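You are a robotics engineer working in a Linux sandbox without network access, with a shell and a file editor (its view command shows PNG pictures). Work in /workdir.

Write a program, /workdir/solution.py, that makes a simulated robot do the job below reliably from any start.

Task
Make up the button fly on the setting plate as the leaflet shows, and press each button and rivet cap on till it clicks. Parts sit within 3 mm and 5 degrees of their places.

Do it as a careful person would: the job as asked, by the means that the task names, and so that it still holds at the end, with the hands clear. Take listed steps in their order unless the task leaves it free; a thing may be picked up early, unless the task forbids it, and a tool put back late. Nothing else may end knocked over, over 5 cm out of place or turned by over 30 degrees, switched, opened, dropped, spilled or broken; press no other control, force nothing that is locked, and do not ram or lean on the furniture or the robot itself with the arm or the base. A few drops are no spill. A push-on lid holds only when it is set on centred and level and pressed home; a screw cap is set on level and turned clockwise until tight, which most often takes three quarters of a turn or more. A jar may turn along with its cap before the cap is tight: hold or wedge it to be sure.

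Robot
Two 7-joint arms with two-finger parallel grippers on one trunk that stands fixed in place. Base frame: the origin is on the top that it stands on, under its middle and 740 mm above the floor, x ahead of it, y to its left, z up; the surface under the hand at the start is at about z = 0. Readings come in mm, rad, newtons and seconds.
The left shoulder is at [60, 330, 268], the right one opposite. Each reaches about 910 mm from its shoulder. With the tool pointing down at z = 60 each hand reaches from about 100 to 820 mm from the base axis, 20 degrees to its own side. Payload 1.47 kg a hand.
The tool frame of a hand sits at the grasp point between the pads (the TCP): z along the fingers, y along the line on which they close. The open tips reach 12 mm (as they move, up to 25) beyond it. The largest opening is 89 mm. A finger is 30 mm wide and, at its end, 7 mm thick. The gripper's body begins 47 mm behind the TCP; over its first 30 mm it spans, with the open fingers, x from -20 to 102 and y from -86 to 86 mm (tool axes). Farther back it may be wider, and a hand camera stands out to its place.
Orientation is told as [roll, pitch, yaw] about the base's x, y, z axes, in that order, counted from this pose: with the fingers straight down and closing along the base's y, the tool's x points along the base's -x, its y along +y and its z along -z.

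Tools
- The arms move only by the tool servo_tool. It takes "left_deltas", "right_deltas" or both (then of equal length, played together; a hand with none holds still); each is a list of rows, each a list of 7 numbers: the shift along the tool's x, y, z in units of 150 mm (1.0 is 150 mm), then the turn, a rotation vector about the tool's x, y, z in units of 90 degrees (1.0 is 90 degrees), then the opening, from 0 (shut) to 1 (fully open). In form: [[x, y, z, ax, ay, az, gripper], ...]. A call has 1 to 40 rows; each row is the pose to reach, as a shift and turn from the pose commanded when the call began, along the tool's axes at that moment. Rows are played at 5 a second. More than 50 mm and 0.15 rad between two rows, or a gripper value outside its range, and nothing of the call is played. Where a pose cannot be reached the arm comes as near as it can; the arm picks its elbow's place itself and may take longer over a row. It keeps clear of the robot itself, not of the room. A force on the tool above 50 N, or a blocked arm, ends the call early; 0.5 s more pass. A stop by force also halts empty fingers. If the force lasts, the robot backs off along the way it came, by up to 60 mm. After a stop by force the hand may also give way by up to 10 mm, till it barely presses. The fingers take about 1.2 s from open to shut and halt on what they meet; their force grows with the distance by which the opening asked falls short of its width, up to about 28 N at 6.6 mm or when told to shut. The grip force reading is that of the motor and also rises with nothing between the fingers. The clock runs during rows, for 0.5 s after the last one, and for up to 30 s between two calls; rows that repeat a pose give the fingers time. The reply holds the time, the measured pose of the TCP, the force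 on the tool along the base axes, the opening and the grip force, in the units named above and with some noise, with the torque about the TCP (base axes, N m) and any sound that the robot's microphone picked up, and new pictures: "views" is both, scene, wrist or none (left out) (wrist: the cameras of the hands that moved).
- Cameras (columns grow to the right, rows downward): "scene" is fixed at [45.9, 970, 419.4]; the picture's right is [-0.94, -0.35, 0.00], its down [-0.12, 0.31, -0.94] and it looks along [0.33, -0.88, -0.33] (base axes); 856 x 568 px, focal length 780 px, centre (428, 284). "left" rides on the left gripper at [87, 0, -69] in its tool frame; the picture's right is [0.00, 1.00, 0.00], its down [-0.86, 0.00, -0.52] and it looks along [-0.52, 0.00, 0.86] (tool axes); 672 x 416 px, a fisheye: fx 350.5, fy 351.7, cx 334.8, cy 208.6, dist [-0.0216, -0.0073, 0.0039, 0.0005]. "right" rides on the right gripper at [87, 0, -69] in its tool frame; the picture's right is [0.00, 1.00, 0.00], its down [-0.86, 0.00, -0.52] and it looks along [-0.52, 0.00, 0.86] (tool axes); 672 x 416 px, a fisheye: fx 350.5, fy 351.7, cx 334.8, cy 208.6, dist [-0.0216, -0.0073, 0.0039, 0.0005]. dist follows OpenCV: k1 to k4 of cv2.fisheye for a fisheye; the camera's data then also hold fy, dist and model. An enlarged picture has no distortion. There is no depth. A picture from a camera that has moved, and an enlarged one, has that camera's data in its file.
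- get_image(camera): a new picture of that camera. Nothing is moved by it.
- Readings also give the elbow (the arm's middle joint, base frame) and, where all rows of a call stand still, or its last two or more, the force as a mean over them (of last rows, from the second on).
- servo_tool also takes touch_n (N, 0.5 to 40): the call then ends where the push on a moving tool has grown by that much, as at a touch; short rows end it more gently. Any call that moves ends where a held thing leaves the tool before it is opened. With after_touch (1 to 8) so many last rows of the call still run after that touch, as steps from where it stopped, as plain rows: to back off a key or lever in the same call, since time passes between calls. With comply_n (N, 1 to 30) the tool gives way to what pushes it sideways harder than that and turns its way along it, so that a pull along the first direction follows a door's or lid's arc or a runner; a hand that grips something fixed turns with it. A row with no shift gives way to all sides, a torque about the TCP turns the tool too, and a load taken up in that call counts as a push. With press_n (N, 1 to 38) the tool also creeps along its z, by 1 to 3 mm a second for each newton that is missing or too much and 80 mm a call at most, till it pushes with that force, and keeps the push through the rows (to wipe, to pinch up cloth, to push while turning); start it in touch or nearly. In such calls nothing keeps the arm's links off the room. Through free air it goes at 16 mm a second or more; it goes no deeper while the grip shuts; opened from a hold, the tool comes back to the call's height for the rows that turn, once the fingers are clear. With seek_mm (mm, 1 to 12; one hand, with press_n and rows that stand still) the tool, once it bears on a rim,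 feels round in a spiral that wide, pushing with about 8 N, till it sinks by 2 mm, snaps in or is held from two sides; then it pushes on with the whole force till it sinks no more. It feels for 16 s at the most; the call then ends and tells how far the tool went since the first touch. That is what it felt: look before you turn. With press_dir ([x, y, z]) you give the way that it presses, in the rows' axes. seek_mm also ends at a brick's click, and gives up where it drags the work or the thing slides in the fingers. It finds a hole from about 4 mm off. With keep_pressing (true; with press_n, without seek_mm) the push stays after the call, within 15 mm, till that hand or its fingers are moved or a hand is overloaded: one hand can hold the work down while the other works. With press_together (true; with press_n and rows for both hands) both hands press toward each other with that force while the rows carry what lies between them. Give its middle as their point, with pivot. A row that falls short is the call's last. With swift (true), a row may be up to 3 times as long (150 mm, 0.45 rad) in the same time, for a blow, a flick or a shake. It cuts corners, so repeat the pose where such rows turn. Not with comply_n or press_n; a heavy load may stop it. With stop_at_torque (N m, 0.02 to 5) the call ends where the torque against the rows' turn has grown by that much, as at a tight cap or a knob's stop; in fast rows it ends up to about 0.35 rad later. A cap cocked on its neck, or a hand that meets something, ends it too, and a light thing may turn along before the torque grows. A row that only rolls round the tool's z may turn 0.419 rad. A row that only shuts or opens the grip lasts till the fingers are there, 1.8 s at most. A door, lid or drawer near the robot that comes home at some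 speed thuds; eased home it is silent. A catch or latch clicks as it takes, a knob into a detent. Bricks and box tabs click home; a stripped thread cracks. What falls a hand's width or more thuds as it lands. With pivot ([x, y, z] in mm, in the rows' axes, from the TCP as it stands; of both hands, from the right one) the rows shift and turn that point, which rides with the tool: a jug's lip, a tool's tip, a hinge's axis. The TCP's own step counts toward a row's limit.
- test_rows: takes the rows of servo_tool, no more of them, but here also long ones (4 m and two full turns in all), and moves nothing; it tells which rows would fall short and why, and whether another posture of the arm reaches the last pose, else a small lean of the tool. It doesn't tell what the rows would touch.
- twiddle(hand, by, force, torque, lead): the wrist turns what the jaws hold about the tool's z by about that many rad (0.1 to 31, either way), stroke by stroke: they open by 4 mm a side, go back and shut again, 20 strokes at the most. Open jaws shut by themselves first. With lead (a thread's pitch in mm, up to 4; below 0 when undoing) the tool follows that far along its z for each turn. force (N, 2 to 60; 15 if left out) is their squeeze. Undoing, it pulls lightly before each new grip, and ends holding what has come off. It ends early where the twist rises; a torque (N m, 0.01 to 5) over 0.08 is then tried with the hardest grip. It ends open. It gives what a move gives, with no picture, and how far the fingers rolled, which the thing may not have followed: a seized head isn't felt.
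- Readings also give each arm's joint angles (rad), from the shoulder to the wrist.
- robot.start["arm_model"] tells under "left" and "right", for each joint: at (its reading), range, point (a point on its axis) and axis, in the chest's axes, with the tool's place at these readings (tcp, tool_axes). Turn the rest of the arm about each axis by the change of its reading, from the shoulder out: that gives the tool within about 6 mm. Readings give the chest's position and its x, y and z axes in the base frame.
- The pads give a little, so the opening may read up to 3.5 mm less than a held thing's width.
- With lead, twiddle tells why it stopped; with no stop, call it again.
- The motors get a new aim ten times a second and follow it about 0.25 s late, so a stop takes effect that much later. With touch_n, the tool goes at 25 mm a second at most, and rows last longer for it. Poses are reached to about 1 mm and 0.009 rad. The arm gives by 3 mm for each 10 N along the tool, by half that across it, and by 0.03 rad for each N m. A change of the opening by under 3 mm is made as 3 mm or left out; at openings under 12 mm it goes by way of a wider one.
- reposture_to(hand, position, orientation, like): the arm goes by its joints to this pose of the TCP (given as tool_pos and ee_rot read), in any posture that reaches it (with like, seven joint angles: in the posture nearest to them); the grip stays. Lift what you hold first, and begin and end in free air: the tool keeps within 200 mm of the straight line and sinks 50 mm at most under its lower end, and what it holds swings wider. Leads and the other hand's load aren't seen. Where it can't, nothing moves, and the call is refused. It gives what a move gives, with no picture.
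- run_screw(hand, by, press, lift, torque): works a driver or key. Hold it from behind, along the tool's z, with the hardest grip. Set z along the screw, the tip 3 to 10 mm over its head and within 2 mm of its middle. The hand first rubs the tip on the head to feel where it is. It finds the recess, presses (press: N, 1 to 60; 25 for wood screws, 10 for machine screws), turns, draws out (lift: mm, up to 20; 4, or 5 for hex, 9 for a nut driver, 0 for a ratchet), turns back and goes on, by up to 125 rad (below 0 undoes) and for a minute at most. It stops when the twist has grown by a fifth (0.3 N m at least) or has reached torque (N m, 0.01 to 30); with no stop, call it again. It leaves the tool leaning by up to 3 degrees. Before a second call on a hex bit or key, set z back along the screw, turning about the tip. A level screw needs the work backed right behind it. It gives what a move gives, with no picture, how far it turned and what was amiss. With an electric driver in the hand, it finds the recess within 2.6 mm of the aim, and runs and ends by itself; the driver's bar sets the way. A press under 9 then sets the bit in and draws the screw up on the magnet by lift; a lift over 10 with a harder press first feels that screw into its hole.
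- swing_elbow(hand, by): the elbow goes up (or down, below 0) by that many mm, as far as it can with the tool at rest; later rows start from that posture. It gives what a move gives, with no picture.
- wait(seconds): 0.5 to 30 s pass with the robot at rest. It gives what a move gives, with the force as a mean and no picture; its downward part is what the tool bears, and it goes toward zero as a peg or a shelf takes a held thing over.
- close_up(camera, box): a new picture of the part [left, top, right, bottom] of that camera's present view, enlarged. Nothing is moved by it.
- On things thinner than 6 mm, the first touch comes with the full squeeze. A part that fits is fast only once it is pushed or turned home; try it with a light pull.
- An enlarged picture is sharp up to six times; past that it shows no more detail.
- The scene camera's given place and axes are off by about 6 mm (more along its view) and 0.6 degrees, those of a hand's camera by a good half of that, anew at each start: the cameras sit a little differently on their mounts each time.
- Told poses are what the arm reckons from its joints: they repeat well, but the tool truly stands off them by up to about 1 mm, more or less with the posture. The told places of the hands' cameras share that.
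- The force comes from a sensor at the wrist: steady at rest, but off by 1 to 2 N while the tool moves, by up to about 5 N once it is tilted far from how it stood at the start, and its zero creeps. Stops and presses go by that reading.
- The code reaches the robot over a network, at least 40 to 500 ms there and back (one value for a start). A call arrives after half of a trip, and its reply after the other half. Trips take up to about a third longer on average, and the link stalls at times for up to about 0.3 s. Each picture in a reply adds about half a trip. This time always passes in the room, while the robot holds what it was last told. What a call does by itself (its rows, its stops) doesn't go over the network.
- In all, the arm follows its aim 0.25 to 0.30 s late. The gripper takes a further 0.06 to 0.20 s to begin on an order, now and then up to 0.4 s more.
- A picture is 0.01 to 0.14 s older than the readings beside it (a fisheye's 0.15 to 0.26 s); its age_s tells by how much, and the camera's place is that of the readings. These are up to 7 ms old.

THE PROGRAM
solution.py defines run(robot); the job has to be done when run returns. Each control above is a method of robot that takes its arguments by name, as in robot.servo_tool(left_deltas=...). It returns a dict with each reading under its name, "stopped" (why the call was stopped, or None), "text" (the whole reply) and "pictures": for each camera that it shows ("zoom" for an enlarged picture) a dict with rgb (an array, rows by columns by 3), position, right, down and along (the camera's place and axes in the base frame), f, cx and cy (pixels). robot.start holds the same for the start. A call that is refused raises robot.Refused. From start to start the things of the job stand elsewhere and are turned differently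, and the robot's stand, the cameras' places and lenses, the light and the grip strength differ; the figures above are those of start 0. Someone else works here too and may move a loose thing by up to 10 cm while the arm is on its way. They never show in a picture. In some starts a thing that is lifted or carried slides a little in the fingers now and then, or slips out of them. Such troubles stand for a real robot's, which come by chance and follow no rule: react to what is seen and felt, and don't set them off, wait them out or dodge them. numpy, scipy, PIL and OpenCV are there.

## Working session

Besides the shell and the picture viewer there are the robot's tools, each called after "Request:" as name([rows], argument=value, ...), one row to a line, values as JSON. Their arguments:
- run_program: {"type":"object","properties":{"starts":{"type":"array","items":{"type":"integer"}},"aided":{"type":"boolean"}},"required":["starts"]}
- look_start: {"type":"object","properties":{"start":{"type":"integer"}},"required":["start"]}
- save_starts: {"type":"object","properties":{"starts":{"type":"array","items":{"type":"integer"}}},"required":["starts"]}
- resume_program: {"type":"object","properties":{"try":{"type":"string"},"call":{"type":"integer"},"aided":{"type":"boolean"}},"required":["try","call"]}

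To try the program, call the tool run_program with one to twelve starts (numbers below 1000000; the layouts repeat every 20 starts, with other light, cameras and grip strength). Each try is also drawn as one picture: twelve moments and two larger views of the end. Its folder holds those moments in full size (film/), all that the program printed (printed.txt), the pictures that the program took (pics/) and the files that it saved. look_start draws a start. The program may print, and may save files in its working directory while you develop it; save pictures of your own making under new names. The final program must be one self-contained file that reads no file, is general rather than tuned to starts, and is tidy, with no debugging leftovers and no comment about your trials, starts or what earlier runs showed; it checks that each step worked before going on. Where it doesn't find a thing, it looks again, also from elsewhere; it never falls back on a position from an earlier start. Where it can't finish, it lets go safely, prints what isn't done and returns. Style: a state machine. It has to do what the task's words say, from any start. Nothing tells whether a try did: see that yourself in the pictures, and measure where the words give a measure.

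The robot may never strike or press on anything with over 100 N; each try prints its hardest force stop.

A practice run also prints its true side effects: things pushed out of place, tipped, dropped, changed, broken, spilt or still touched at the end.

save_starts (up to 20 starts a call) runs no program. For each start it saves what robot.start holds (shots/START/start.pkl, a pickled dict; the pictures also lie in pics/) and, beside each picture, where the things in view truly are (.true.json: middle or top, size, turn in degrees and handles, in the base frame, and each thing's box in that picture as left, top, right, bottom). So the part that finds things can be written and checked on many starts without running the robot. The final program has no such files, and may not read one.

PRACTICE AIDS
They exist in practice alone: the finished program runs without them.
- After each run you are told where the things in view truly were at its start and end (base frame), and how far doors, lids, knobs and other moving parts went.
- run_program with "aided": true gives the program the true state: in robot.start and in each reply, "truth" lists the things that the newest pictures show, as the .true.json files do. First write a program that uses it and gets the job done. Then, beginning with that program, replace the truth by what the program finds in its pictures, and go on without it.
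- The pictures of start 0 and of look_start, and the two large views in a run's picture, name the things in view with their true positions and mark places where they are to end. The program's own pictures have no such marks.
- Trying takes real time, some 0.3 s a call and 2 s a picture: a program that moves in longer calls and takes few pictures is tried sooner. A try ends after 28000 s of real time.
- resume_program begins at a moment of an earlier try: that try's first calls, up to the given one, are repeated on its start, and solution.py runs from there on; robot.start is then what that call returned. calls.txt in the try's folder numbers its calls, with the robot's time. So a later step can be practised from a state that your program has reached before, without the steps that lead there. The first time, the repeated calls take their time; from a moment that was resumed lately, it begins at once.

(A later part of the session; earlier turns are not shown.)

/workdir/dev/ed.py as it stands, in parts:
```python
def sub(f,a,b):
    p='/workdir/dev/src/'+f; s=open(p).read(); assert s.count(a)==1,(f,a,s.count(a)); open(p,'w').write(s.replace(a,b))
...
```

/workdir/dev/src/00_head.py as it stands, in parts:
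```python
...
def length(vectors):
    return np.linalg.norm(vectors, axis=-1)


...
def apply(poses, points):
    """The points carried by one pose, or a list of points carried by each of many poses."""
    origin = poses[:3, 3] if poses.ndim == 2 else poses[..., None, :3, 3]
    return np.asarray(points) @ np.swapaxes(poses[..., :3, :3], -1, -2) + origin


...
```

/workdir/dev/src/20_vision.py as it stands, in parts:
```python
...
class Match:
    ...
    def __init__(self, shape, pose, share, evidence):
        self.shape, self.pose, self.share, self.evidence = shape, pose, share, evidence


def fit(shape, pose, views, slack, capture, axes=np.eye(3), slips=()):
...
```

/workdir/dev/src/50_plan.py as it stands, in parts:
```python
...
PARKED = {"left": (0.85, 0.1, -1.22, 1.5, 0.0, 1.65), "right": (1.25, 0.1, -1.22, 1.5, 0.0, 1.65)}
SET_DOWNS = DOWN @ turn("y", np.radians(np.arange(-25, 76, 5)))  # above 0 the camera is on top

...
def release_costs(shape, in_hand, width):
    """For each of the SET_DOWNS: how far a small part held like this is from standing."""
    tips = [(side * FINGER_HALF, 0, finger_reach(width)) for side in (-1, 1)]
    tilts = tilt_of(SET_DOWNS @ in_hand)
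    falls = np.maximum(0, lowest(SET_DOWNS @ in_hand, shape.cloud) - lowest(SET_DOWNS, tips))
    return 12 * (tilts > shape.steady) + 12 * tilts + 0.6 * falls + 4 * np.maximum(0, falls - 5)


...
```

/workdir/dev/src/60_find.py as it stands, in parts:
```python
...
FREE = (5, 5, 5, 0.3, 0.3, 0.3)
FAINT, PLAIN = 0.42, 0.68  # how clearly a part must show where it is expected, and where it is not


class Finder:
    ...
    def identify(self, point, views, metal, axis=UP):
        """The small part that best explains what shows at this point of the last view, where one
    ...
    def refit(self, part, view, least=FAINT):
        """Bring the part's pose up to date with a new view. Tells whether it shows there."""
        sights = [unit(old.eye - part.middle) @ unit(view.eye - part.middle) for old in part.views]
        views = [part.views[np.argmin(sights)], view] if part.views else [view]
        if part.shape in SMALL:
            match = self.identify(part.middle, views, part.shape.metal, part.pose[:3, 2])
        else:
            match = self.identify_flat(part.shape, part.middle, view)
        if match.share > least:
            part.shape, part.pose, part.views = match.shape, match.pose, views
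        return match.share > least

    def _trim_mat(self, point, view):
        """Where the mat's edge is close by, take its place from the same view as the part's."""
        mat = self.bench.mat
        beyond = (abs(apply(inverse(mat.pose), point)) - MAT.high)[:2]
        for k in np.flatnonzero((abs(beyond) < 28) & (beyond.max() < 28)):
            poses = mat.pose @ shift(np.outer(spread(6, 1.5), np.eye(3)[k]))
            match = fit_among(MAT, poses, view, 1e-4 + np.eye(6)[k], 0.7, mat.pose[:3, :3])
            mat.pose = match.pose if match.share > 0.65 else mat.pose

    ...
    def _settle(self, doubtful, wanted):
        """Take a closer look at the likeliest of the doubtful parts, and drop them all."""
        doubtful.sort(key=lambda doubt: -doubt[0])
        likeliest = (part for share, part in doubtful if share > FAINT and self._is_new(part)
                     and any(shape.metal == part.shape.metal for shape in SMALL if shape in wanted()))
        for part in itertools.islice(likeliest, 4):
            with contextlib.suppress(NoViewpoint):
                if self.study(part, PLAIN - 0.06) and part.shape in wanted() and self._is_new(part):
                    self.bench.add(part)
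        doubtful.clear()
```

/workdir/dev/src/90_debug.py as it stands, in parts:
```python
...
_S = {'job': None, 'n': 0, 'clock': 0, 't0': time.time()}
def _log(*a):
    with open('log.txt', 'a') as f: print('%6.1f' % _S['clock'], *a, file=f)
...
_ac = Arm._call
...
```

```bash
cd /workdir/dev; cat src/70_job.py; cat src/90_debug.py src/92_right.py; cat build.sh
```

```text
# --------------------------------------------------------------------------------------------
# The job
# --------------------------------------------------------------------------------------------

TOUCH = 2.0
PRESS_FORCES = (6, 12, 19, 26, 32, 37, 41, 44)
PRESS_TRAVEL = 3.2  # further down, the fingertips would bear on the denim
SETBACKS_A_SEAT = 14


class Seat:
    """Where a part belongs, in the plate's frame, and the part once it is there."""

    def __init__(self, shape, place, height):
        self.shape, self.place, self.part = shape, shift((*place, height)), None


def leaflet_seats():
    stack = DENIM.thickness + PATCH.thickness
    return ([Seat(TACK, place, -RECESS) for place in ROW]
            + [Seat(POST, place, -RECESS) for place in PAIR]
            + [Seat(DENIM, ROW[0], DENIM.thickness), Seat(PATCH, np.mean(PAIR, axis=0), stack)]
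            + [Seat(BUTTON, place, DENIM.thickness) for place in ROW]
            + [Seat(CAP, place, stack) for place in PAIR])


class Job:
    """The state machine. Each state is a method that gives the next state, or raises Setback."""

    def __init__(self, robot):
        self.arms = [Arm(robot, "right"), Arm(robot, "left")]
        self.bench = Bench(np.array([arm.chain.shoulder for arm in self.arms]))
        self.planner = Planner(self.bench, self.arms)
        self.finder = Finder(self.bench, self.planner)
        self.seats, self.uncalibrated = leaflet_seats(), list(self.arms)
        self.overview = self.seat = self.part = self.grip = self.in_hand = self.target = None
        self.last_seen, self.setbacks = None, collections.Counter()
        self.glances = self.tries = 0

    def run(self):
        state = self.survey
        while state:
            try:
                state = state()
            except (Setback, ValueError, IndexError, TypeError, cv2.error) as setback:
                print(f"{state.__name__}: {setback}")
                state = self._unless_spent(self.recover)

    def _unless_spent(self, state):
        """Count a setback against the seat in work, and go on unless there were too many."""
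        self.setbacks[self.seat] += 1
        return state if self.setbacks[self.seat] < SETBACKS_A_SEAT else self.finish

    # ---- getting ready

    def survey(self):
        """Find the plate, the mat and the leaflet from high up."""
        for arm in self.arms:
            arm.move(opening=0)
        for side in (80, 200, -40):
            point = np.array([320.0, side, 0.0])
            arm = self.planner.look_at(point, 490, 10 * DEGREE, arms=self.arms[:1],
                                       penalty=lambda eyes, _: (point[0] - eyes[:, 0]) / 10)
            self.overview = arm, arm.shot()
            if self.finder.find_furniture(*self.overview):
                return self.calibrate
        raise Setback("the setting plate is not to be seen")

    def calibrate(self):
        """Touch the plate with one hand for its height, then look at the rings all round."""
        arm, plate = self.uncalibrated[0], self.bench.plate
        bare = apply(plate.pose, (PLATE.middle + PLATE.low) / 2 * (1, 1, 0) + finger_reach(0) * UP)
        _, pose, hover = self.planner.lowering(
            arm, shift(bare) @ turn("z", full_turn(24)) @ DOWN, arm.load, 0)
        self.planner.travel(arm, hover)
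        if not arm.move((raised(pose, 4), 5), (raised(pose, -5), 0.5), touch=TOUCH):
            raise Setback("the plate is not where it was seen")
        arm.correct(UP * (pose - arm.pose)[2, 3])
        arm.move((hover, 15))
        self.finder.calibrate(arm, sets_frame=arm is self.arms[0])
        self.finder.find_furniture(*self.overview)
        self.uncalibrated.remove(arm)
        self.last_seen = plate.middle
        return self.calibrate if self.uncalibrated else self.search

    def inspect(self):
        """While the plate is bare, see which recesses hold a pin and put the records right."""
        bench = self.bench
        seats = [seat for seat in self.seats if seat.shape in PINS and (seat.part or seat is self.seat)]
        if not seats or any(part.shape is DENIM for part in bench.fitted):
            return self.search
        places = np.array([(bench.plate.pose @ seat.place)[:3, 3] for seat in seats])
        arm = self.planner.look_at((places.min(axis=0) + places.max(axis=0)) / 2, 210, 25 * DEGREE)
        for seat, place, filled in zip(seats, places, self.finder.inspect(arm, seats)):
            if filled and not seat.part:
                bench.loose = [part for part in bench.loose if length(part.pose[:3, 3] - place) > 8]
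                self._fill(seat)
            elif filled is False and seat.part:
                print(f"inspect: a {seat.shape.name} has left its recess")
                bench.fitted.remove(seat.part)
                bench.loose.append(seat.part)
                seat.part = None
        return self.search

    def search(self):
        """Look for all the parts that are still needed and not known."""
        self.finder.search(self.last_seen, self._missing)
        shape = self._open_seats()[0].shape
        if not any(part.shape is shape for part in self.bench.loose):
            raise Setback(f"no {shape.name} is to be found")
        return self.choose

    def _fill(self, seat):
        seat.part = Part(seat.shape, self.bench.plate.pose @ seat.place)
        self.bench.fitted.append(seat.part)

    def _open_seats(self):
        return [seat for seat in self.seats if seat.part is None]

    def _missing(self):
        needed = collections.Counter(seat.shape for seat in self._open_seats())
        return needed - collections.Counter(part.shape for part in self.bench.loose)

    # ---- taking a part

    def choose(self):
        """Choose the part for the next seat, the arm and the grip. What lies in the way is first."""
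        self.seat, self.part, self.glances = self._open_seats()[0], None, 0
        for arm in self.arms:
            arm.clicked = False
        work = Solids(Part(DENIM, raised(self.bench.plate.pose, 9)).blocks())
        parts = ([part for part in self.bench.loose
                  if part.shape in SMALL and work.distance(part.middle) < part.shape.radius + 3]
                 or [part for part in self.bench.loose if part.shape is self.seat.shape])
        if not parts:
            return self.search
        self.grip = self._best_grip(parts)
        self.part = self.grip.part if self.grip else parts[0]
        return self.approach if self.grip and self.grip.direct else self.study

    def _best_grip(self, parts):
        """The best grip from which a part can be fitted; else the best to set it down with."""
        shape, seat = self.seat.shape, self.bench.plate.pose @ self.seat.place
        for direct in (True, False):
            grips = [self.planner.grip(arm, part, direct) for arm in self.arms for part in parts]
            grips = [grip for grip in grips if grip]
            for grip in grips:
                if direct and grip.part.shape is shape:
                    in_hand = inverse(grip.pose) @ grip.part.pose
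                    cost = self.planner.fitting(grip.arm, shape, seat, in_hand, grip.width)[0]
                    grip.direct, grip.cost = np.isfinite(cost), grip.cost + min(cost, 30)
                grip.cost += 4 * grip.arm.parked
            if grips:
                return min(grips, key=lambda grip: grip.cost)
        return None

    def _regrip(self, shows):
        """Choose the grip again, now that the part has been looked at."""
        if not shows:
            raise Setback(f"the {self.part.shape.name} is no longer where it was")
        self.grip = self._best_grip([self.part])
        if not self.grip:
            raise Setback(f"there is no way to take the {self.part.shape.name}")

    def study(self):
        """Look at a part that can't be fitted as it lies from two sides."""
        self._regrip(self.finder.study(self.part))
        return self.approach

    def approach(self):
        """Hover over the part, look at it again, and settle the grip."""
        grip, part, arm, shape = self.grip, self.part, self.grip.arm, self.part.shape
        self.planner.travel(arm, grip.hover)
        arm.move(opening=opening_for(grip.width), hold=2)
        view = self.finder.look(arm, apply(part.pose, shape.cloud), 12, without=part)
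        self._regrip(self.finder.refit(part, view))
        self.glances += 1
        if part.shape is not shape:
            return self.retry
        change = inverse(grip.hover) @ self.grip.hover
        if self.grip.arm is arm and length(change[:3, 3]) < 15 and np.trace(change) > 3.9:
            return self.pick
        if self.glances > 2:
            self.planner.travel(self.grip.arm, self.grip.hover)
            return self.pick
        return self.approach

    def pick(self):
        """Come down round the part, shut the fingers on it and lift it."""
        grip, part, arm = self.grip, self.part, self.grip.arm
        self.planner.tried.append(grip.pose)
        arm.move((grip.hover, 5), (grip.pose @ shift(-4 * UP), 4), (grip.pose, 1),
                 opening=opening_for(grip.width), touch=3)
        if length((arm.pose - grip.pose)[:3, 3]) > 2:
            raise Setback(f"the fingers met something beside the {part.shape.name}")
        arm.move(opening=0 if part.shape in SMALL else grip.width - 7)
        if not self._holding():
            raise Setback(f"the fingers read {arm.width} mm on the {part.shape.name}")
        miss = (inverse(arm.pose) @ grip.pose)[:3, 3] * (1, 0, 1)  # the pads centre it
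        self._carry(shift(miss) @ inverse(grip.pose) @ part.pose)
        self.bench.loose.remove(part)
        self.last_seen, self.tries = part.middle, 0
        self._lift(arm)
        self._confirm_hold()
        return self.carry if grip.direct else self.set_down

    def _holding(self):
        return abs(self.grip.arm.width - self.grip.width) < 1.2 + 0.03 * self.grip.width

    def _confirm_hold(self):
        if not self._holding():
            raise Setback(f"the {self.part.shape.name} has left the fingers")
        self.last_seen = self.grip.arm.pose[:3, 3]

    def _carry(self, in_hand):
        """Note how the part sits in the hand, or with None that the hand is empty."""
        self.in_hand = in_hand
        held = in_hand is not None
        self.grip.arm.load = apply(in_hand, self.part.shape.cloud) if held else np.zeros((0, 3))

    @staticmethod
    def _lift(arm):
        rise = HOVER - lowest(arm.aim, np.vstack([arm.load, finger_points(arm.width, arm.width)]))
        if rise > 4:
            arm.move((raised(arm.aim, 4), 2), (raised(arm.aim, rise), 10))

    def _let_go(self):
        """Open the fingers round the part, which becomes a loose one again, and lift them."""
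        arm, part = self.grip.arm, self.part
        part.pose, part.views = arm.pose @ self.in_hand, []
        self.bench.loose.append(part)
        self._carry(None)
        widest = 2 * part.shape.radius + 3 if part.shape in SMALL else 0
        arm.move(opening=max(opening_for(self.grip.width), widest))
        self._lift(arm)

    def set_down(self):
        """Stand the part on a free spot, to take it again better."""
        arm, shape = self.grip.arm, self.part.shape
        cost, pose, hover = self.planner.setting_down(arm, shape, self.in_hand)
        if not np.isfinite(cost):
            raise Setback(f"there is no free spot for the {shape.name}")
        self.planner.travel(arm, hover)
        self._confirm_hold()
        arm.move((raised(pose, 4), 5), (raised(pose, -4), 0.6), touch=TOUCH)
        self._let_go()
        if shape in SMALL:
            foot = self.part.middle * (1, 1, 0)
            self.part.pose = shift(foot + UP * self.bench.level_at(foot))
        return self.retry

    def retry(self):
        self.part = None
        return self._unless_spent(self.inspect)

    # ---- fitting it

    def carry(self):
        """Take the part over its seat."""
        arm, shape = self.grip.arm, self.part.shape
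        self.target = self.bench.plate.pose @ self.seat.place
        cost, _, hover = self.planner.fitting(arm, shape, self.target, self.in_hand, arm.width)
        if not np.isfinite(cost):
            return self.set_down
        self.planner.travel(arm, hover)
        self._confirm_hold()
        return self.align

    def _fitted_pose(self):
        """The tool's pose, nearest to its present one, that has the part in its seat."""
        yaw = yaw_of(inverse(self.target) @ self.grip.arm.aim @ self.in_hand)
        if self.part.shape not in SMALL:
            yaw = np.pi * round(yaw / np.pi)
        return self.target @ turn("z", yaw) @ inverse(self.in_hand)

    def align(self):
        """From close over the seat, see both the seat and how the part sits in the fingers."""
        arm, shape = self.grip.arm, self.part.shape
        arm.move((raised(self._fitted_pose(), 20 if shape in SMALL else 48), 8), hold=2)
        self._confirm_hold()
        view = self.finder.look(arm, np.vstack([apply(arm.pose, arm.load),
                                                apply(self.target, shape.cloud)]), 10)
        seen = self.finder.held_in(view, arm, shape, self.in_hand)
        view.screens.blocks += Part(shape, arm.pose @ seen).blocks()
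        recess = self.finder.recess_in(view, self.seat) if shape in PINS else None
        self.target = self.target if recess is None else recess
        slid = length(apply(seen, shape.cloud) - arm.load).max()
        if shape in SMALL and slid > 1.5:
            self._carry(seen)
            self._lift(arm)
            return self.set_down
        if shape in SMALL:
            seen[:3, :3] = self.in_hand[:3, :3]
        self._carry(seen)
        return self.lower

    def lower(self):
        """Come down till the part touches, and judge by the height whether it went in."""
        arm, shape, pose = self.grip.arm, self.part.shape, self._fitted_pose()
        pose = pose @ shift(((0, 0, 0.6, -0.6)[self.tries % 4], 0, 0))
        slow_from, step = (RECESS + 2.5, 0.5) if shape in PINS else (12, 0.8)
        arm.move((raised(pose, 17), 2), (raised(pose, slow_from), 3), (raised(pose, -2.5), step),
                 touch=TOUCH)
        self._confirm_hold()
        gap = (arm.pose - pose)[2, 3]
        if shape in (BUTTON, CAP) and gap < 4.6:
            return self.press
        if gap < (0.7 if shape in PINS else 2.5):
            self._let_go()
            return self.check
        self.tries += 1
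        if self.tries % 4 == 0:
            raise Setback(f"the {shape.name} stops {gap:.1f} mm above its seat")
        if shape in PINS and gap > 1.2:  # it stood on the rim, which tells its depth in the hand
            self._carry(shift((0, 0, gap - RECESS)) @ self.in_hand)
        return self.align

    def _push(self):
        """Push harder step by step till it clicks, steering against the arm's give."""
        arm, start = self.grip.arm, self.grip.arm.pose
        give, drift, lean = 0.35, np.zeros(3), np.zeros(3)  # each for a newton of push
        for force in PRESS_FORCES:
            if arm.clicked or (start - arm.pose)[2, 3] > PRESS_TRAVEL:
                break
            sunk = raised(start, (arm.pose - start)[2, 3])
            aim = nudged(sunk, -force * (give * UP + drift), -force * lean, sunk[:3, 3])
            arm.move((aim, 1), hold=2, loaded=True)
            push = max(arm.force[2], 4)
            way = (arm.pose - aim)[:3, 3]
            give = np.clip(way[2] / push, 0.2, 0.8)
            drift = (way - 0.2 * arm.force) * (1, 1, 0) / (push + 2)
            lean = rotation_between(aim, arm.pose) * (1, 1, 0) / (push + 2)
        arm.move((raised(start, (arm.pose - start)[2, 3] + 0.3), 3), loaded=True)

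    def press(self):
        """Press the button or cap home as it is held."""
        self._push()
        self._let_go()
        return self.tick_off if self.grip.arm.clicked else self.press_on_top

    def press_on_top(self):
        """Press with the shut fingertips, for a part that slides between the pads."""
        arm, shape = self.grip.arm, self.part.shape
        top = (shift(self.target[:3, 3] + (shape.height + finger_reach(0)) * UP)
               @ turn("z", yaw_of(arm.aim @ DOWN)) @ DOWN)
        arm.move(opening=0)
        if arm.move((raised(top, 7), 4), (raised(top, -1.5), 0.5), touch=TOUCH):
            self._push()
        self._lift(arm)
        if not arm.clicked:
            raise Setback(f"the {shape.name} did not click")
        return self.tick_off

    def check(self):
        """See that the part sits in its seat."""
        if self.finder.inspect(self.grip.arm, [self.seat], self.part)[0]:
            return self.tick_off
        print(f"check: the {self.part.shape.name} does not sit right")
        return self.retry

    def tick_off(self):
        self.bench.loose.remove(self.part)
        self._fill(self.seat)
        self.part, seats = None, self._open_seats()
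        if not seats:
            return self.finish
        return self.inspect if seats[0].shape is DENIM else self.choose

    # ---- when something went wrong, and the end

    def recover(self):
        """Lift the hands clear, and forget what is no longer sure."""
        for arm in self.arms:
            arm.rest()
        fast = self.part and self.part.shape in (BUTTON, CAP) and any(a.clicked for a in self.arms)
        if self.in_hand is not None:
            if fast:
                self._let_go()
            elif self._holding():
                self._lift(self.grip.arm)
                return self.set_down
            else:
                self._carry(None)
                self.last_seen = (self.last_seen + self.grip.arm.pose[:3, 3]) / 2
        for arm in self.arms:
            if arm.width > arm.opening + 1:
                arm.move(opening=min(arm.width + 8, FULL_OPENING))
            self._lift(arm)
        if fast:
            return self.tick_off
        if self.part in self.bench.loose:
            self.bench.loose.remove(self.part)
            self.last_seen = self.part.middle
        self.part = None
        return self.survey if self.uncalibrated else self.inspect

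    def finish(self):
        """Put down what is still held, take the hands away, and tell what is left undone."""
        with contextlib.suppress(Setback):
            if self.in_hand is not None:
                arm = self.grip.arm
                arm.move((raised(arm.aim, -min(lowest(arm.aim, arm.load) + 3, 150)), 4), touch=TOUCH)
                self._let_go()
        for arm in self.arms:
            with contextlib.suppress(Setback):
                self._lift(arm)
                self.planner.park(arm)
        undone = collections.Counter(seat.shape.name for seat in self._open_seats())
        print("Not fitted: " + ", ".join(f"{count} x {name}" for name, count in undone.items())
              if undone else "The button fly is made up.")


def run(robot):
    Job(robot).run()


# ---------------- development only ----------------
import pickle, time, traceback
np.set_printoptions(suppress=True, precision=2, linewidth=250)
_S = {'job': None, 'n': 0, 'clock': 0, 't0': time.time()}
def _log(*a):
    with open('log.txt', 'a') as f: print('%6.1f' % _S['clock'], *a, file=f)
def _plain(x):
    if isinstance(x, View): return ('View', x.n)
    if isinstance(x, (Turned, Flat)): return ('Shape', x.name)
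    if isinstance(x, Block): return ('Block', x.to_own, x.half, x.rounding)
    if isinstance(x, Part): return ('Part', x.shape.name, x.pose, [v.n for v in x.views])
    if isinstance(x, Match): return ('Match', x.shape.name, x.pose, x.share, x.evidence)
    if isinstance(x, Seat): return ('Seat', x.shape.name, x.place)
    if isinstance(x, Arm): return ('Arm', {k: v for k, v in vars(x).items() if k not in ('robot', 'chain', 'lens')})
    if isinstance(x, (list, tuple)): return [_plain(y) for y in x]
    if isinstance(x, dict) or callable(x) or np.size(x) > 9999: return None
    return x
def _short(x):
    if isinstance(x, View): return 'v%d' % x.n
    if isinstance(x, (Turned, Flat)): return x.name
    if isinstance(x, Seat): return 'seat'
    if isinstance(x, Arm): return x.side
    if isinstance(x, Grip): return 'grip(%s %s direct=%s w=%s cost=%.1f lean=%.0f inhand=%s)' % (x.arm.side, _short(x.part), x.direct, x.width, x.cost, tilt_of(x.pose @ DOWN) / DEGREE, _short(inverse(x.pose) @ x.part.pose))
    if isinstance(x, (Part, Match)): return '%s%s/%.0f' % (x.shape.name, apply(x.pose, x.shape.middle), tilt_of(x.pose) / DEGREE) + (' s=%.2f e=%.0f' % (x.share, x.evidence) if isinstance(x, Match) else '')
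    if isinstance(x, (list, tuple)): return '[' + ' '.join(_short(y) for y in x) + ']'
    if isinstance(x, np.ndarray) and x.shape == (4, 4): return '%s z%s' % (x[:3, 3], np.array2string(x[:3, 2], precision=3))
    if isinstance(x, dict) or callable(x) or np.size(x) > 99: return '.'
    return str(x)
def _trace(cls, name):
    raw = cls.__dict__[name]; static = isinstance(raw, staticmethod); f = getattr(cls, name)
    def g(*a, **k):
        args = a if static else a[1:]
        b = _S['job'].bench
        rec = [name, _plain(args), {key: _plain(v) for key, v in vars(b).items()}]
        text = _short(args); t = time.time()
        r = f(*a, **k)
        _log('    ', name, text, '->', _short(r), '(%.1fs)' % (time.time() - t))
        with open('events.pkl', 'ab') as o: pickle.dump(rec + [None if isinstance(r, Grip) else _plain(r)], o)
        return r
    setattr(cls, name, staticmethod(g) if static else g)
for _n in ('identify', 'identify_flat', 'recess_in', 'held_in', 'is_seated', 'refit', 'find_furniture', '_scan', '_new_spots'): _trace(Finder, _n)
_trace(Job, '_best_grip')
_vi = View.__init__
def _view_init(self, picture, camera, screens):
    _vi(self, picture, camera, screens); _S['n'] += 1; self.n = _S['n']
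    with open('views.pkl', 'ab') as o: pickle.dump((self.n, {k: v for k, v in picture.items() if k != 'rgb'}, camera, _plain(screens.blocks)), o)
View.__init__ = _view_init
_ac = Arm._call
def _call(self, control, **k):
    r = _ac(self, control, **k); _S['calls'] = _S.get('calls', 0) + 1
    if 'clock' in r and self.side + '_tool_pos' in r:
        _S['clock'] = r['clock']; s = self.side + '_'
        _log('        #%d' % _S['calls'], control[:6], self.side, np.array(r[s + 'tool_pos']) + self.bias, 'rot', r[s + 'ee_rot'], 'F', r[s + 'contact_force'], 'w', r[s + 'width'], (r['stopped'] or '')[:110],
             *[l for l in r['text'].splitlines() if 'heard' in l], *(['q', np.array(r[s + 'joint angles']), 'dq %.2f' % abs(np.array(k['like']) - r[s + 'joint angles']).max()] if 'like' in k else []))
    return r
Arm._call = _call
_am = Arm.move
def _move(self, *legs, **k):
    if legs and (k.get('touch') or k.get('loaded')): _log('          aim', legs[-1][0][:3, 3], Rotation.from_matrix((legs[-1][0] @ DOWN)[:3, :3]).as_euler('xyz').round(3).tolist())
    return _am(self, *legs, **k)
Arm.move = _move
_ls = least_squares
def least_squares(f, x, **k):
    s = _ls(f, x, **k); _log('     BA', s.x, 'rms %.3f max %.2f n %d' % (np.sqrt((s.fun ** 2).mean() * 1.5), abs(s.fun).max(), len(s.fun))); return s
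def _state(name):
    f = getattr(Job, name)
    def g(self):
        _log(name.upper(), 'real %.0f' % (time.time() - _S['t0']))
        try: return f(self)
        except Setback as e: _log('  SETBACK', name, e); raise
        except Exception: _log(traceback.format_exc()); raise
    g.__name__ = name; setattr(Job, name, g)
for _n in [n for n in vars(Job) if not n.startswith('_') and n != 'run']: _state(_n)
def run(robot):
    _S['job'] = job = Job(robot)
    pickle.dump({k: v for k, v in robot.start.items()}, open('start.pkl', 'wb'))
    job.run()
    print('clock %.0f real %.0f views %d' % (_S['clock'], time.time() - _S['t0'], _S['n']))
# dev: only stand up the fallen parts
def choose(self):
    _log('CHOOSE-TILTED')
    self.part, self.glances = None, 0
    todo = [p for p in self.bench.loose if p.shape in SMALL and (tilt_of(p.pose) > 0.1 or not p.views)]
    if not todo: return self.finish
    part = todo[-1]; self.seat = next(s for s in self.seats if s.shape is part.shape)
    self.part = part
    if not part.views:
        self._regrip(self.finder.study(part))
        if tilt_of(part.pose) < 0.1: print('stood', part.shape.name)
        return self.choose
    print('tilted', _short(part))
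    return self.study
Job.choose = choose
def carry(self): return self.set_down
def inspect(self): return self.search
Job.carry = carry; Job.inspect = inspect; SETBACKS_A_SEAT = 6
#!/bin/bash
# usage: build.sh [debug files...]  (no args = final build)
cd /workdir/dev/src
cat 00_head.py 10_shapes.py 20_vision.py 30_bench.py 40_arm.py 50_plan.py 60_find.py 70_job.py "$@" > /workdir/solution.py
python -m py_compile /workdir/solution.py && wc -l /workdir/solution.py
```

```bash
cd /workdir; ls; ls runs* | head -80; cat dev/replay.py dev/ed.py dev/env.py dev/t_sd.py dev/t_reid.py dev/t_v.py
```

```text
__pycache__
dev
pics
runs
shots
solution.py
start0
002_start0
003_start2
004_start2
005_start2
006_start2
006_start6
007_start1
007_start2
007_start7
008_start10
008_start11
008_start14
008_start15
008_start16
008_start18
008_start19
008_start2
008_start4
008_start6
008_start7
008_start9
009_start0
exec(open('/workdir/dev/env.py').read())
SH={s.name:s for s in (*SMALL,PLATE,DENIM,PATCH,MAT,LEAFLET)}
def loadall(p):
    out=[]
    with open(p,'rb') as f:
        while True:
            try: out.append(pickle.load(f))
            except EOFError: return out
class Run:
    def __init__(s,d):
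        s.d=d=glob.glob('/workdir/runs/'+d)[0]; s.start=int(d.split('start')[1].split('_')[0]); s.V={v[0]:v for v in loadall(d+'/views.pkl')}; s.E=loadall(d+'/events.pkl')
        s.pics=[(f[:-5],json.load(open(f))) for f in sorted(glob.glob(d+'/pics/*.json')) if 'true' not in f]
    def file(s,n):
        m=s.V[n][1]; key=lambda j:np.r_[j['position'],j['f'],j['cx'],j['cy'],100*np.array(j['along'])]
        return min(s.pics,key=lambda p:abs(key(p[1])-key(m)).sum())[0]
    @functools.lru_cache(maxsize=6)
    def view(s,n):
        _,m,cam,scr=s.V[n]; d=dict(m); d['rgb']=cv2.imread(s.file(n)+'.png')[:,:,::-1].copy()
        v=View(d,cam,Solids(s.obj(scr))); v.rgb=d['rgb']; v.n=n; v.picture=d; return v
    def obj(s,x):
        if isinstance(x,list): return [s.obj(y) for y in x]
        if not isinstance(x,tuple): return x
        k=x[0]
        if k=='View': return s.view(x[1])
        if k=='Shape': return SH[x[1]]
        if k=='Block': b=Block.__new__(Block); b.to_own,b.half,b.rounding=x[1:]; return b
        if k=='Part': p=Part(SH[x[1]],x[2]); p.vn=x[3]; return p
        if k=='Match': return Match(SH[x[1]],*x[2:])
        if k=='Seat': q=Seat(SH[x[1]],(0,0),0); q.place=x[2]; return q
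        if k=='Arm': a=Arm.__new__(Arm); vars(a).update(x[1]); return a
    def bench(s,e):
        b=Bench(np.array([[60,330,268],[60,-330,268.]])); vars(b).update({k:s.obj(v) for k,v in e[2].items() if k not in('fixed','bounds')}); return b
    def events(s,name): return [e for e in s.E if e[0]==name]
    def truth(s,point):
        t=min([t for t in things(s.start) if t['name'] in NAMES],key=lambda t:length((np.array(t['centre'])-point)[:2]))
        return t,length((np.array(t['centre'])-point)[:2])
def short(m): return 'None' if m is None else '%s%s/%.0f s=%.2f e=%.0f'%(m.shape.name,apply(m.pose,m.shape.middle).round(1),tilt_of(m.pose)/DEGREE,m.share,m.evidence)
def label(im,t,y=14): cv2.putText(im,t,(2,y),0,0.45,(0,0,0),3,16); cv2.putText(im,t,(2,y),0,0.45,(0,255,255),1,16); return im
def tile(im,t,S=480):
    s=S/max(im.shape); im=cv2.resize(im,None,fx=s,fy=s,interpolation=cv2.INTER_AREA)
    c=np.zeros((S,S,3),np.uint8); c[:im.shape[0],:im.shape[1]]=im[:S,:S]; return label(c,t)
def sub(f,a,b):
    p='/workdir/dev/src/'+f; s=open(p).read(); assert s.count(a)==1,(f,a,s.count(a)); open(p,'w').write(s.replace(a,b))
def between(f,a,b,new):
    "replace from the start of a up to (not including) b"
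    p='/workdir/dev/src/'+f; s=open(p).read(); assert s.count(a)==1,(f,a,s.count(a)); i=s.index(a); j=s.index(b,i+1) if b else len(s); open(p,'w').write(s[:i]+new+s[j:])
import sys,pickle,time,glob,json,os; sys.path.insert(0,'/workdir/dev')
for f in sorted(glob.glob('/workdir/dev/src/[0-7]*.py')): exec(compile(open(f).read(),f,'exec'))
from pic import load; from mont import mont; from truth import things
np.set_printoptions(suppress=True,precision=2,linewidth=200)
class No:
    blocks=[]
    def hide(s,e,p): return np.zeros(p.shape[:-1],bool)
def paint(im,v,shape,pose,col=(0,255,0)):
    P,t,w=shape.outline(pose,v.eye)
    for u in v.pixels(P[v.sees(P)]): cv2.circle(im,tuple((u*16).astype(int).tolist()),14,col,-1,16,4)
    return im
def draw(v,shape,pose,size=280):
    im=paint(v.rgb[:,:,::-1].copy(),v,shape,pose)
    return cv2.getRectSubPix(im,(size,size),tuple(v.pixels(apply(pose,shape.middle)))) if size else im
NAMES={'button tack':TACK,'rivet post':POST,'jeans button':BUTTON,'rivet cap':CAP,'leather patch':PATCH,'denim fly piece':DENIM}
def corner(s):
    p=[t for t in things(s) if t['name']=='leather patch'][0]['centre']; return np.array([p[0]-94,p[1]+271.4,21])
import re,sys,glob,numpy as np
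for d in sorted(glob.glob('/workdir/runs/%s_start*'%sys.argv[1])):
    L=open(d+'/log.txt').read().split('\n'); st=''
    for i,l in enumerate(L):
        m=re.match(r'\s*[\d.]+ ([A-Z_]+) real',l)
        if m: st=m[1]
        if st=='SET_DOWN' and ' aim ' in l:
            f=lambda s:[float(x) for x in re.findall(r'-?\d+\.?\d*',s)]
            a=f(l.split('aim')[1]); n=L[i+1]; p=f(n.split('[')[1]); row=re.search(r'row (\d+)',n)
            print(d[-7:],n.split()[1],n.split()[3],np.round(a[:2]),'lean %.0f'%np.degrees(a[4]),'yaw %.1f'%a[5],'want %.1f early %.1f'%(a[2]+4,p[2]-a[2]-4),'row',row and row[1],'F0',L[i-1].split('F ')[1].split(']')[0],'F1',n.split('F ')[1].split(']')[0],L[i-1].split(' q ')[-1][:46])
exec(open('/workdir/dev/replay.py').read())
for d in sys.argv[1:]:
    r=Run(d); true=corner(r.start)+(-6,-73,-12)
    for e in r.events('refit')[:22]:
        part,v=r.obj(e[1])[:2]
        if part.shape not in SMALL: continue
        part.views=[r.view(n) for n in part.vn]; b=r.bench(e); F=Finder(b,None); m0=b.mat.pose; t0=time.time(); ok=F.refit(part,v)
        t,dist=r.truth(part.middle)
        print(v.n,ok,part.shape.name,part.middle-t['centre'],round(tilt_of(part.pose)/DEGREE),t['tilt'],'%.1fs'%(time.time()-t0),*(('mat',m0[:3,3]-true,b.mat.pose[:3,3]-true) if m0 is not b.mat.pose else ()))
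# usage: t_v.py run:n,n,n ...   draws mat + identified parts in those views
exec(open('/workdir/dev/replay.py').read())
out=[]
for a in sys.argv[1:]:
    d,ns=a.split(':'); R=Run(d)
    for n in map(int,ns.split(',')):
        v=R.view(n); im=v.rgb[:,:,::-1].copy(); t=''
        for k,e in enumerate(R.E):
            if e[0]=='identify' and e[1][1][-1][1]==n or e[0]=='identify_flat' and e[1][2][1]==n:
                m=R.obj(e[3]); paint(im,v,m.shape,m.pose); t=short(m)
                paint(im,v,MAT,R.bench(R.E[min(k+1,len(R.E)-1)]).mat.pose,(255,0,255))
            if e[0]=='held_in' and e[1][0][1]==n:
                a=R.obj(e[1]); paint(im,v,a[2],a[1].pose@e[3]); t='held'
        out.append(label(tile(im,'%s v%d'%(d,n),S),t,30) if (S:=int(os.environ.get('S',420))) else 0)
cv2.imwrite('/workdir/dev/m1.png',mont(out,min(4,len(out))))
```

```bash
cd /workdir/runs; for d in 008*; do grep -i -B2 -A1 "refus" $d/calls.txt | cut -c1-330 | head -8; done | head -60; grep -B4 -A6 "was refused" 008_start4/log.txt 008_start2/log.txt| cut -c1-260 | head -60
```

```text
(no output)
```

```bash
cd /workdir/runs; grep -l "was refused" 008*/log.txt; grep -B2 -A6 "was refused" 008*/log.txt| cut -c1-260 | head -70; head -5 008_start4/calls.txt | cut -c1-300
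```

```text
008_start10/log.txt
008_start11/log.txt
008_start14/log.txt
008_start15/log.txt
008_start18/log.txt
008_start9/log.txt
008_start10/log.txt- 132.0      _new_spots [v39 .] -> [[455.18 292.27  14.  ] [455.32 252.79  14.  ] [432.65 246.79  14.  ] [434.67 233.97  14.  ] [456.36 238.98  14.  ] [281.03  55.31  26.  ] [279.21  36.36  26.  ] [280.03  70.46  26.  ] [437.51 265.56  14.  
008_start10/log.txt- 132.0      _scan [left .] -> [v39 []] (2.7s)
008_start10/log.txt: 132.0   SETBACK search reposture_to was refused: it found no way there; nothing moved
008_start10/log.txt- 132.0 RECOVER real 253
008_start10/log.txt- 134.6         #82 wait right [ 527.5  -301.7   398.44] rot [-0.091, -0.045, -0.853] F [-0.1, 0.1, 0.2] w 0.0 
008_start10/log.txt- 135.9         #83 wait left [251.64  97.84 222.54] rot [0.0, 0.312, -1.569] F [-0.7, 0.1, -0.3] w 0.0 
008_start10/log.txt- 135.9 SEARCH real 254
008_start10/log.txt- 137.7         #84 repost left [316.54 122.64 235.14] rot [-0.002, 0.068, -1.047] F [0.1, 0.0, -0.7] w 0.0  q [ 0.65 -0.43  0.04  2.43 -0.01  1.21  2.78] dq 0.05
008_start10/log.txt- 138.9         #85 wait left [316.44 122.64 234.94] rot [0.0, 0.07, -1.049] F [-0.2, -0.2, -0.3] w 0.0 
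--
008_start11/log.txt- 135.2      _scan [left .] -> [v44 []] (4.3s)
008_start11/log.txt- 139.3         #94 repost left [359.15 153.27 219.74] rot [0.0, 0.019, 1.197] F [-0.3, -0.1, -0.1] w 0.0  q [ 0.52 -0.41 -0.    2.47  0.02  1.08 -1.43] dq 0.00
008_start11/log.txt: 139.3   SETBACK search reposture_to was refused: it found no way there; nothing moved
008_start11/log.txt- 139.3 RECOVER real 276
008_start11/log.txt- 140.6         #95 wait right [ 526.7  -302.4   398.04] rot [-0.093, -0.043, -0.845] F [0.2, 0.5, -0.2] w 0.0 
008_start11/log.txt- 141.7         #96 wait left [359.15 153.37 219.84] rot [0.0, 0.019, 1.197] F [-0.1, 0.0, -0.1] w 0.0 
008_start11/log.txt- 141.7 SEARCH real 278
008_start11/log.txt- 142.9         #97 repost left [314.55  85.17 228.84] rot [0.002, 0.068, 1.049] F [-0.5, 0.2, -0.2] w 0.0  q [ 0.72 -0.4   0.01  2.44  0.08  1.1  -1.41] dq 0.01
008_start11/log.txt- 144.0         #98 wait left [314.65  85.57 228.94] rot [0.002, 0.071, 1.049] F [-0.3, 0.1, -0.2] w 0.0 
--
008_start14/log.txt- 132.8      identify [[223.8  450.22   5.  ] [v49] steel] -> tack[237.71 442.33  12.99]/111 s=0.46 e=2 (4.2s)
008_start14/log.txt- 132.8      _scan [left .] -> [v44 [[0.4219442298106514 tack[657.11 295.23   5.97]/170] [0.548637999718193 tack[670.   296.18   4.61]/105] [0.5593043795193978 tack[692.39 321.96   5.64]/94] [0.4807701801866144 tack[455.18 337.08  15.62]/84]
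008_start14/log.txt: 132.8   SETBACK search reposture_to was refused: it found no way there; nothing moved
008_start14/log.txt- 132.8 RECOVER real 291
008_start14/log.txt- 138.9         #100 wait right [ 527.1  -302.    398.54] rot [-0.089, -0.054, -0.906] F [0.4, 0.1, 0.0] w 0.0 
008_start14/log.txt- 140.0         #101 wait left [482.54 322.97 208.54] rot [0.0, 0.316, -1.309] F [-0.6, -0.2, 0.1] w 0.0 
008_start14/log.txt- 140.0 SEARCH real 293
008_start14/log.txt- 141.7         #102 repost left [285.34 123.77 229.54] rot [-0.002, 0.073, -1.834] F [0.2, 0.2, 0.0] w 0.0  q [ 0.74 -0.55  0.04  2.53 -0.04  1.19  2.1 ] dq 0.05
008_start14/log.txt- 142.8         #103 wait left [285.14 123.67 228.94] rot [-0.004, 0.073, -1.834] F [0.1, 0.2, 0.0] w 0.0 
--
008_start15/log.txt- 115.2      _new_spots [v37 .] -> [[ 218.97 -230.97    5.  ] [ 487.93 -228.78    8.  ] [ 374.58 -228.94    5.  ] [ 429.5  -229.96    5.  ]] (1.7s)
008_start15/log.txt- 115.2      _scan [left .] -> [v37 []] (3.3s)
008_start15/log.txt: 115.2   SETBACK search reposture_to was refused: it found no way there; nothing moved
008_start15/log.txt- 115.2 RECOVER real 221
008_start15/log.txt- 117.4         #78 wait right [ 527.1  -301.5   398.34] rot [-0.093, -0.04, -0.829] F [0.0, 0.0, 0.1] w 0.0 
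008_start15/log.txt- 118.5         #79 wait left [ 189.36 -268.82  210.44] rot [0.002, 0.311, 2.354] F [0.2, -0.6, 0.0] w 0.0 
008_start15/log.txt- 118.5 SEARCH real 223
008_start15/log.txt- 120.4         #80 repost left [342.96  94.88 231.34] rot [0.0, 0.073, 2.618] F [0.1, 0.0, 0.1] w 0.0  q [ 0.72 -0.4  -0.02  2.44 -0.02  1.03  0.19] dq 0.02
008_start15/log.txt- 121.6         #81 wait left [343.36  94.38 231.64] rot [0.001, 0.07, 2.618] F [0.2, -0.3, 0.0] w 0.0 
--
008_start18/log.txt- 150.2      identify [[ 193.02 -299.86    5.  ] [v45] steel] -> tack[ 191.3  -298.32    6.  ]/0 s=0.90 e=33 (1.2s)
008_start18/log.txt- 150.2      _scan [left .] -> [v43 []] (10.3s)
008_start18/log.txt: 150.2   SETBACK search reposture_to was refused: it found no way there; nothing moved
008_start18/log.txt- 150.2 RECOVER real 284
008_start18/log.txt- 154.7         #95 wait right [ 526.5  -303.2   398.54] rot [-0.094, -0.049, -0.85] F [-0.2, 0.2, 0.2] w 0.0 
008_start18/log.txt- 155.9         #96 wait left [ 181.8  -223.64  209.34] rot [0.002, 0.312, 1.836] F [0.5, -0.4, 0.2] w 0.0 
008_start18/log.txt- 155.9 SEARCH real 286
008_start18/log.txt- 158.6         #97 repost left [333.2   82.36 230.04] rot [-0.002, 0.07, 2.093] F [0.2, -0.1, 0.3] w 0.0  q [ 0.71 -0.39  0.01  2.44  0.03  1.03 -0.34] dq 0.01
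008_start18/log.txt- 159.8         #98 wait left [333.2   82.36 230.04] rot [-0.002, 0.07, 2.093] F [0.3, -0.1, 0.2] w 0.0 
--
008_start9/log.txt- 126.3      identify [[ 329.85 -232.44    5.  ] [v49] steel] -> tack[ 318.66 -228.87   16.93]/70 s=0.47 e=-3 (3.0s)
008_start9/log.txt- 126.3      _scan [left .] -> [v45 [[0.4294203623823502 tack[ 214.63 -225.9     6.56]/6] [0.4747279635692767 tack[ 259.8 -225.3   15.5]/85] [0.4645714485714018 tack[ 486.85 -226.47   15.7 ]/83] [0.4160821049042914 tack[ 307.19 -238.71   12.3
008_start9/log.txt: 126.3   SETBACK search reposture_to was refused: it found no way there; nothing moved
008_start9/log.txt- 126.3 RECOVER real 283
008_start9/log.txt- 135.8         #98 wait right [ 527.4  -302.1   398.34] rot [-0.093, -0.044, -0.845] F [-0.2, 0.1, -0.3] w 0.0 
008_start9/log.txt- 136.9         #99 wait left [ 200.77 -257.87  206.34] rot [-0.002, 0.316, 1.831] F [0.0, 0.2, -0.1] w 0.0 
008_start9/log.txt- 136.9 SEARCH real 284
008_start9/log.txt- 138.8         #100 repost left [339.87 100.43 228.64] rot [0.0, 0.07, 2.883] F [-0.1, 0.1, 0.0] w 0.0  q [ 0.69 -0.41  0.02  2.46 -0.03  1.03  0.46] dq 0.02
008_start9/log.txt- 139.8         #101 wait left [339.77 100.03 228.54] rot [-0.002, 0.07, 2.883] F [-0.1, 0.2, 0.0] w 0.0 
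1 2.3 s servo_tool
2 4.7 s servo_tool
3 7.2 s reposture_to
4 10.8 s reposture_to
5 12.4 s wait
```

```bash
cd /workdir/dev; cp -r src src_008; cat > /tmp/e1.py <<'EOF'
import sys; sys.path.insert(0,'/workdir/dev')
from ed import *
sub('20_vision.py', '''        self.shape, self.pose, self.share, self.evidence = shape, pose, share, evidence
''','''        self.shape, self.pose, self.share, self.evidence = shape, pose, share, evidence
        self.middle = apply(pose, shape.middle)
''')
sub('60_find.py','''FAINT, PLAIN = 0.42, 0.68  # how clearly a part must show where it is expected, and where it is not
''','''# How clearly a part must show: where it is expected, near there, and at first sight.
FAINT, FAIR, PLAIN = 0.42, 0.62, 0.68
''')
sub('60_find.py','PLAIN - 0.06','FAIR')
sub('60_find.py','''            match = self.identify(part.middle, views, part.shape.metal, part.pose[:3, 2])
''','''            match = self.identify(part.middle, views, part.shape.metal, part.pose[:3, 2])
            if length(match.middle - part.middle) > 4:  # if it was moved, the older view is void
                least, fresh = FAIR, self.identify(match.middle, [view], part.shape.metal)
                if fresh.evidence > match.evidence + 5:
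                    match, views = fresh, [view]
''')
sub('60_find.py','match.share > 0.65 else mat.pose','match.share > 0.38 else mat.pose')
sub('50_plan.py','np.radians(np.arange(-25, 76, 5)))','np.radians(np.arange(-23, 68, 5)))')
sub('50_plan.py','''    return 12 * (tilts > shape.steady) + 12 * tilts + 0.6 * falls + 4 * np.maximum(0, falls - 5)
''','''    return (12 * (tilts > shape.steady) + 12 * tilts + 40 * np.maximum(0, tilts - np.pi / 2)
            + 0.6 * falls + 4 * np.maximum(0, falls - 5))
''')
sub('90_debug.py','''    r = _ac(self, control, **k); _S['calls']''','''    try: r = _ac(self, control, **k)
    except Setback as e: _log('        REFUSED', self.side, self.joints, np.array(k.get('like', 0)), np.array(k.get('position', 0)), e); raise
    _S['calls']''')
EOF
python /tmp/e1.py; cat t_plan.py
```

```text
exec(open('/workdir/dev/env.py').read())
class Fake:
    class Refused(Exception): pass
    def __init__(s,n): s.start=pickle.load(open(f'/workdir/shots/{n}/start.pkl','rb'))
def swing(arm,goal,joints):
    arm.parked=False; arm.pose=arm.aim=goal; arm.joints=joints; arm.n=getattr(arm,'n',0)+1
Arm.swing=swing; Arm.rest=lambda s:None
def world(n):
    job=Job(Fake(n)); b=job.bench; c=corner(n)
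    b.plate=Part(PLATE,shift(c)); b.mat=Part(MAT,shift(c+(-6,-73,-12))); b.leaflet=Part(LEAFLET,shift(c+(168,-85,-19))@turn('y',-LEAFLET_SLOPE))
    for t in things(n):
        sh=NAMES.get(t['name'])
        if sh is DENIM: b.add(Part(sh,shift(c+(78.5,219,6))))
        elif sh is PATCH: b.add(Part(sh,shift(c+(94,-271.4,3))@turn('z',np.pi/2)))
        elif sh:
            p=shift(t['centre'])@turn('z',t['yaw']*DEGREE)@turn('y',t['tilt']*DEGREE)@shift(-sh.middle)
            low=lowest(p,sh.cloud); b.add(Part(sh,raised(p,(9 if low>5 else 0)-low)))
    for a in job.arms: a.width=a.opening=0
    return job
if __name__=='__main__':
  for n in map(int,sys.argv[1:]):
    job=world(n); P=job.planner; b=job.bench; t0=time.time()
    print('start',n,[a.pose[:3,3].round().tolist() for a in job.arms])
    pt=np.array([320.,80,0])
    a=P.look_at(pt,490,10*DEGREE,arms=job.arms[:1],penalty=lambda eyes,_:(pt[0]-eyes[:,0])/10)
    print('  overview eye',(a.pose@a.mount)[:3,3],[x.n for x in job.arms])
    line=[]
    for seat in job.seats:
        job.seat=seat; t=time.time(); parts=[p for p in b.loose if p.shape is seat.shape]
        if not parts: line.append('none'); continue
        for rep in range(3):
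            g=job._best_grip(parts)
            if not g: line.append('NOGRIP %s %s'%(seat.shape.name,[p.middle.round().tolist() for p in parts])); break
            try:
                n0=sum(x.n for x in job.arms); a=g.arm
                P.travel(a,g.hover); a.width=g.width; ih=inverse(g.pose)@g.part.pose; a.load=apply(ih,seat.shape.cloud); b.loose.remove(g.part)
                if g.direct: c,pose,hover=P.fitting(a,seat.shape,b.plate.pose@seat.place,ih,g.width)
                else: c,pose,hover=P.setting_down(a,seat.shape,ih)
                P.travel(a,hover); a.load=np.zeros((0,3))
            except Setback as e: line.append('SETBACK %s %s'%(e,g.part.middle)); a.load=np.zeros((0,3)); break
            line.append('%s%s%s %.0f/%.0f/%d'%(seat.shape.name[-3:],a.side[0].upper(),'' if g.direct else '*%d>%d'%(tilt_of(g.part.pose)/DEGREE,tilt_of(pose@ih)/DEGREE),g.cost,c,sum(x.n for x in job.arms)-n0))
            if g.direct: g.part.pose=b.plate.pose@seat.place; b.fitted.append(g.part); break
            end=pose@ih; m=apply(end,seat.shape.middle)*(1,1,0); m[2]=b.level_at(m)
            if tilt_of(end)<seat.shape.steady: g.part.pose=shift(m)
            else:
                q=shift(m)@turn('y',{TACK:118,POST:110,BUTTON:53,CAP:90}[seat.shape]*DEGREE); g.part.pose=raised(q,m[2]-lowest(q,seat.shape.cloud))
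            b.loose.append(g.part); parts=[g.part]
    print('  ',', '.join(line),' %.0fs'%(time.time()-t0))
```

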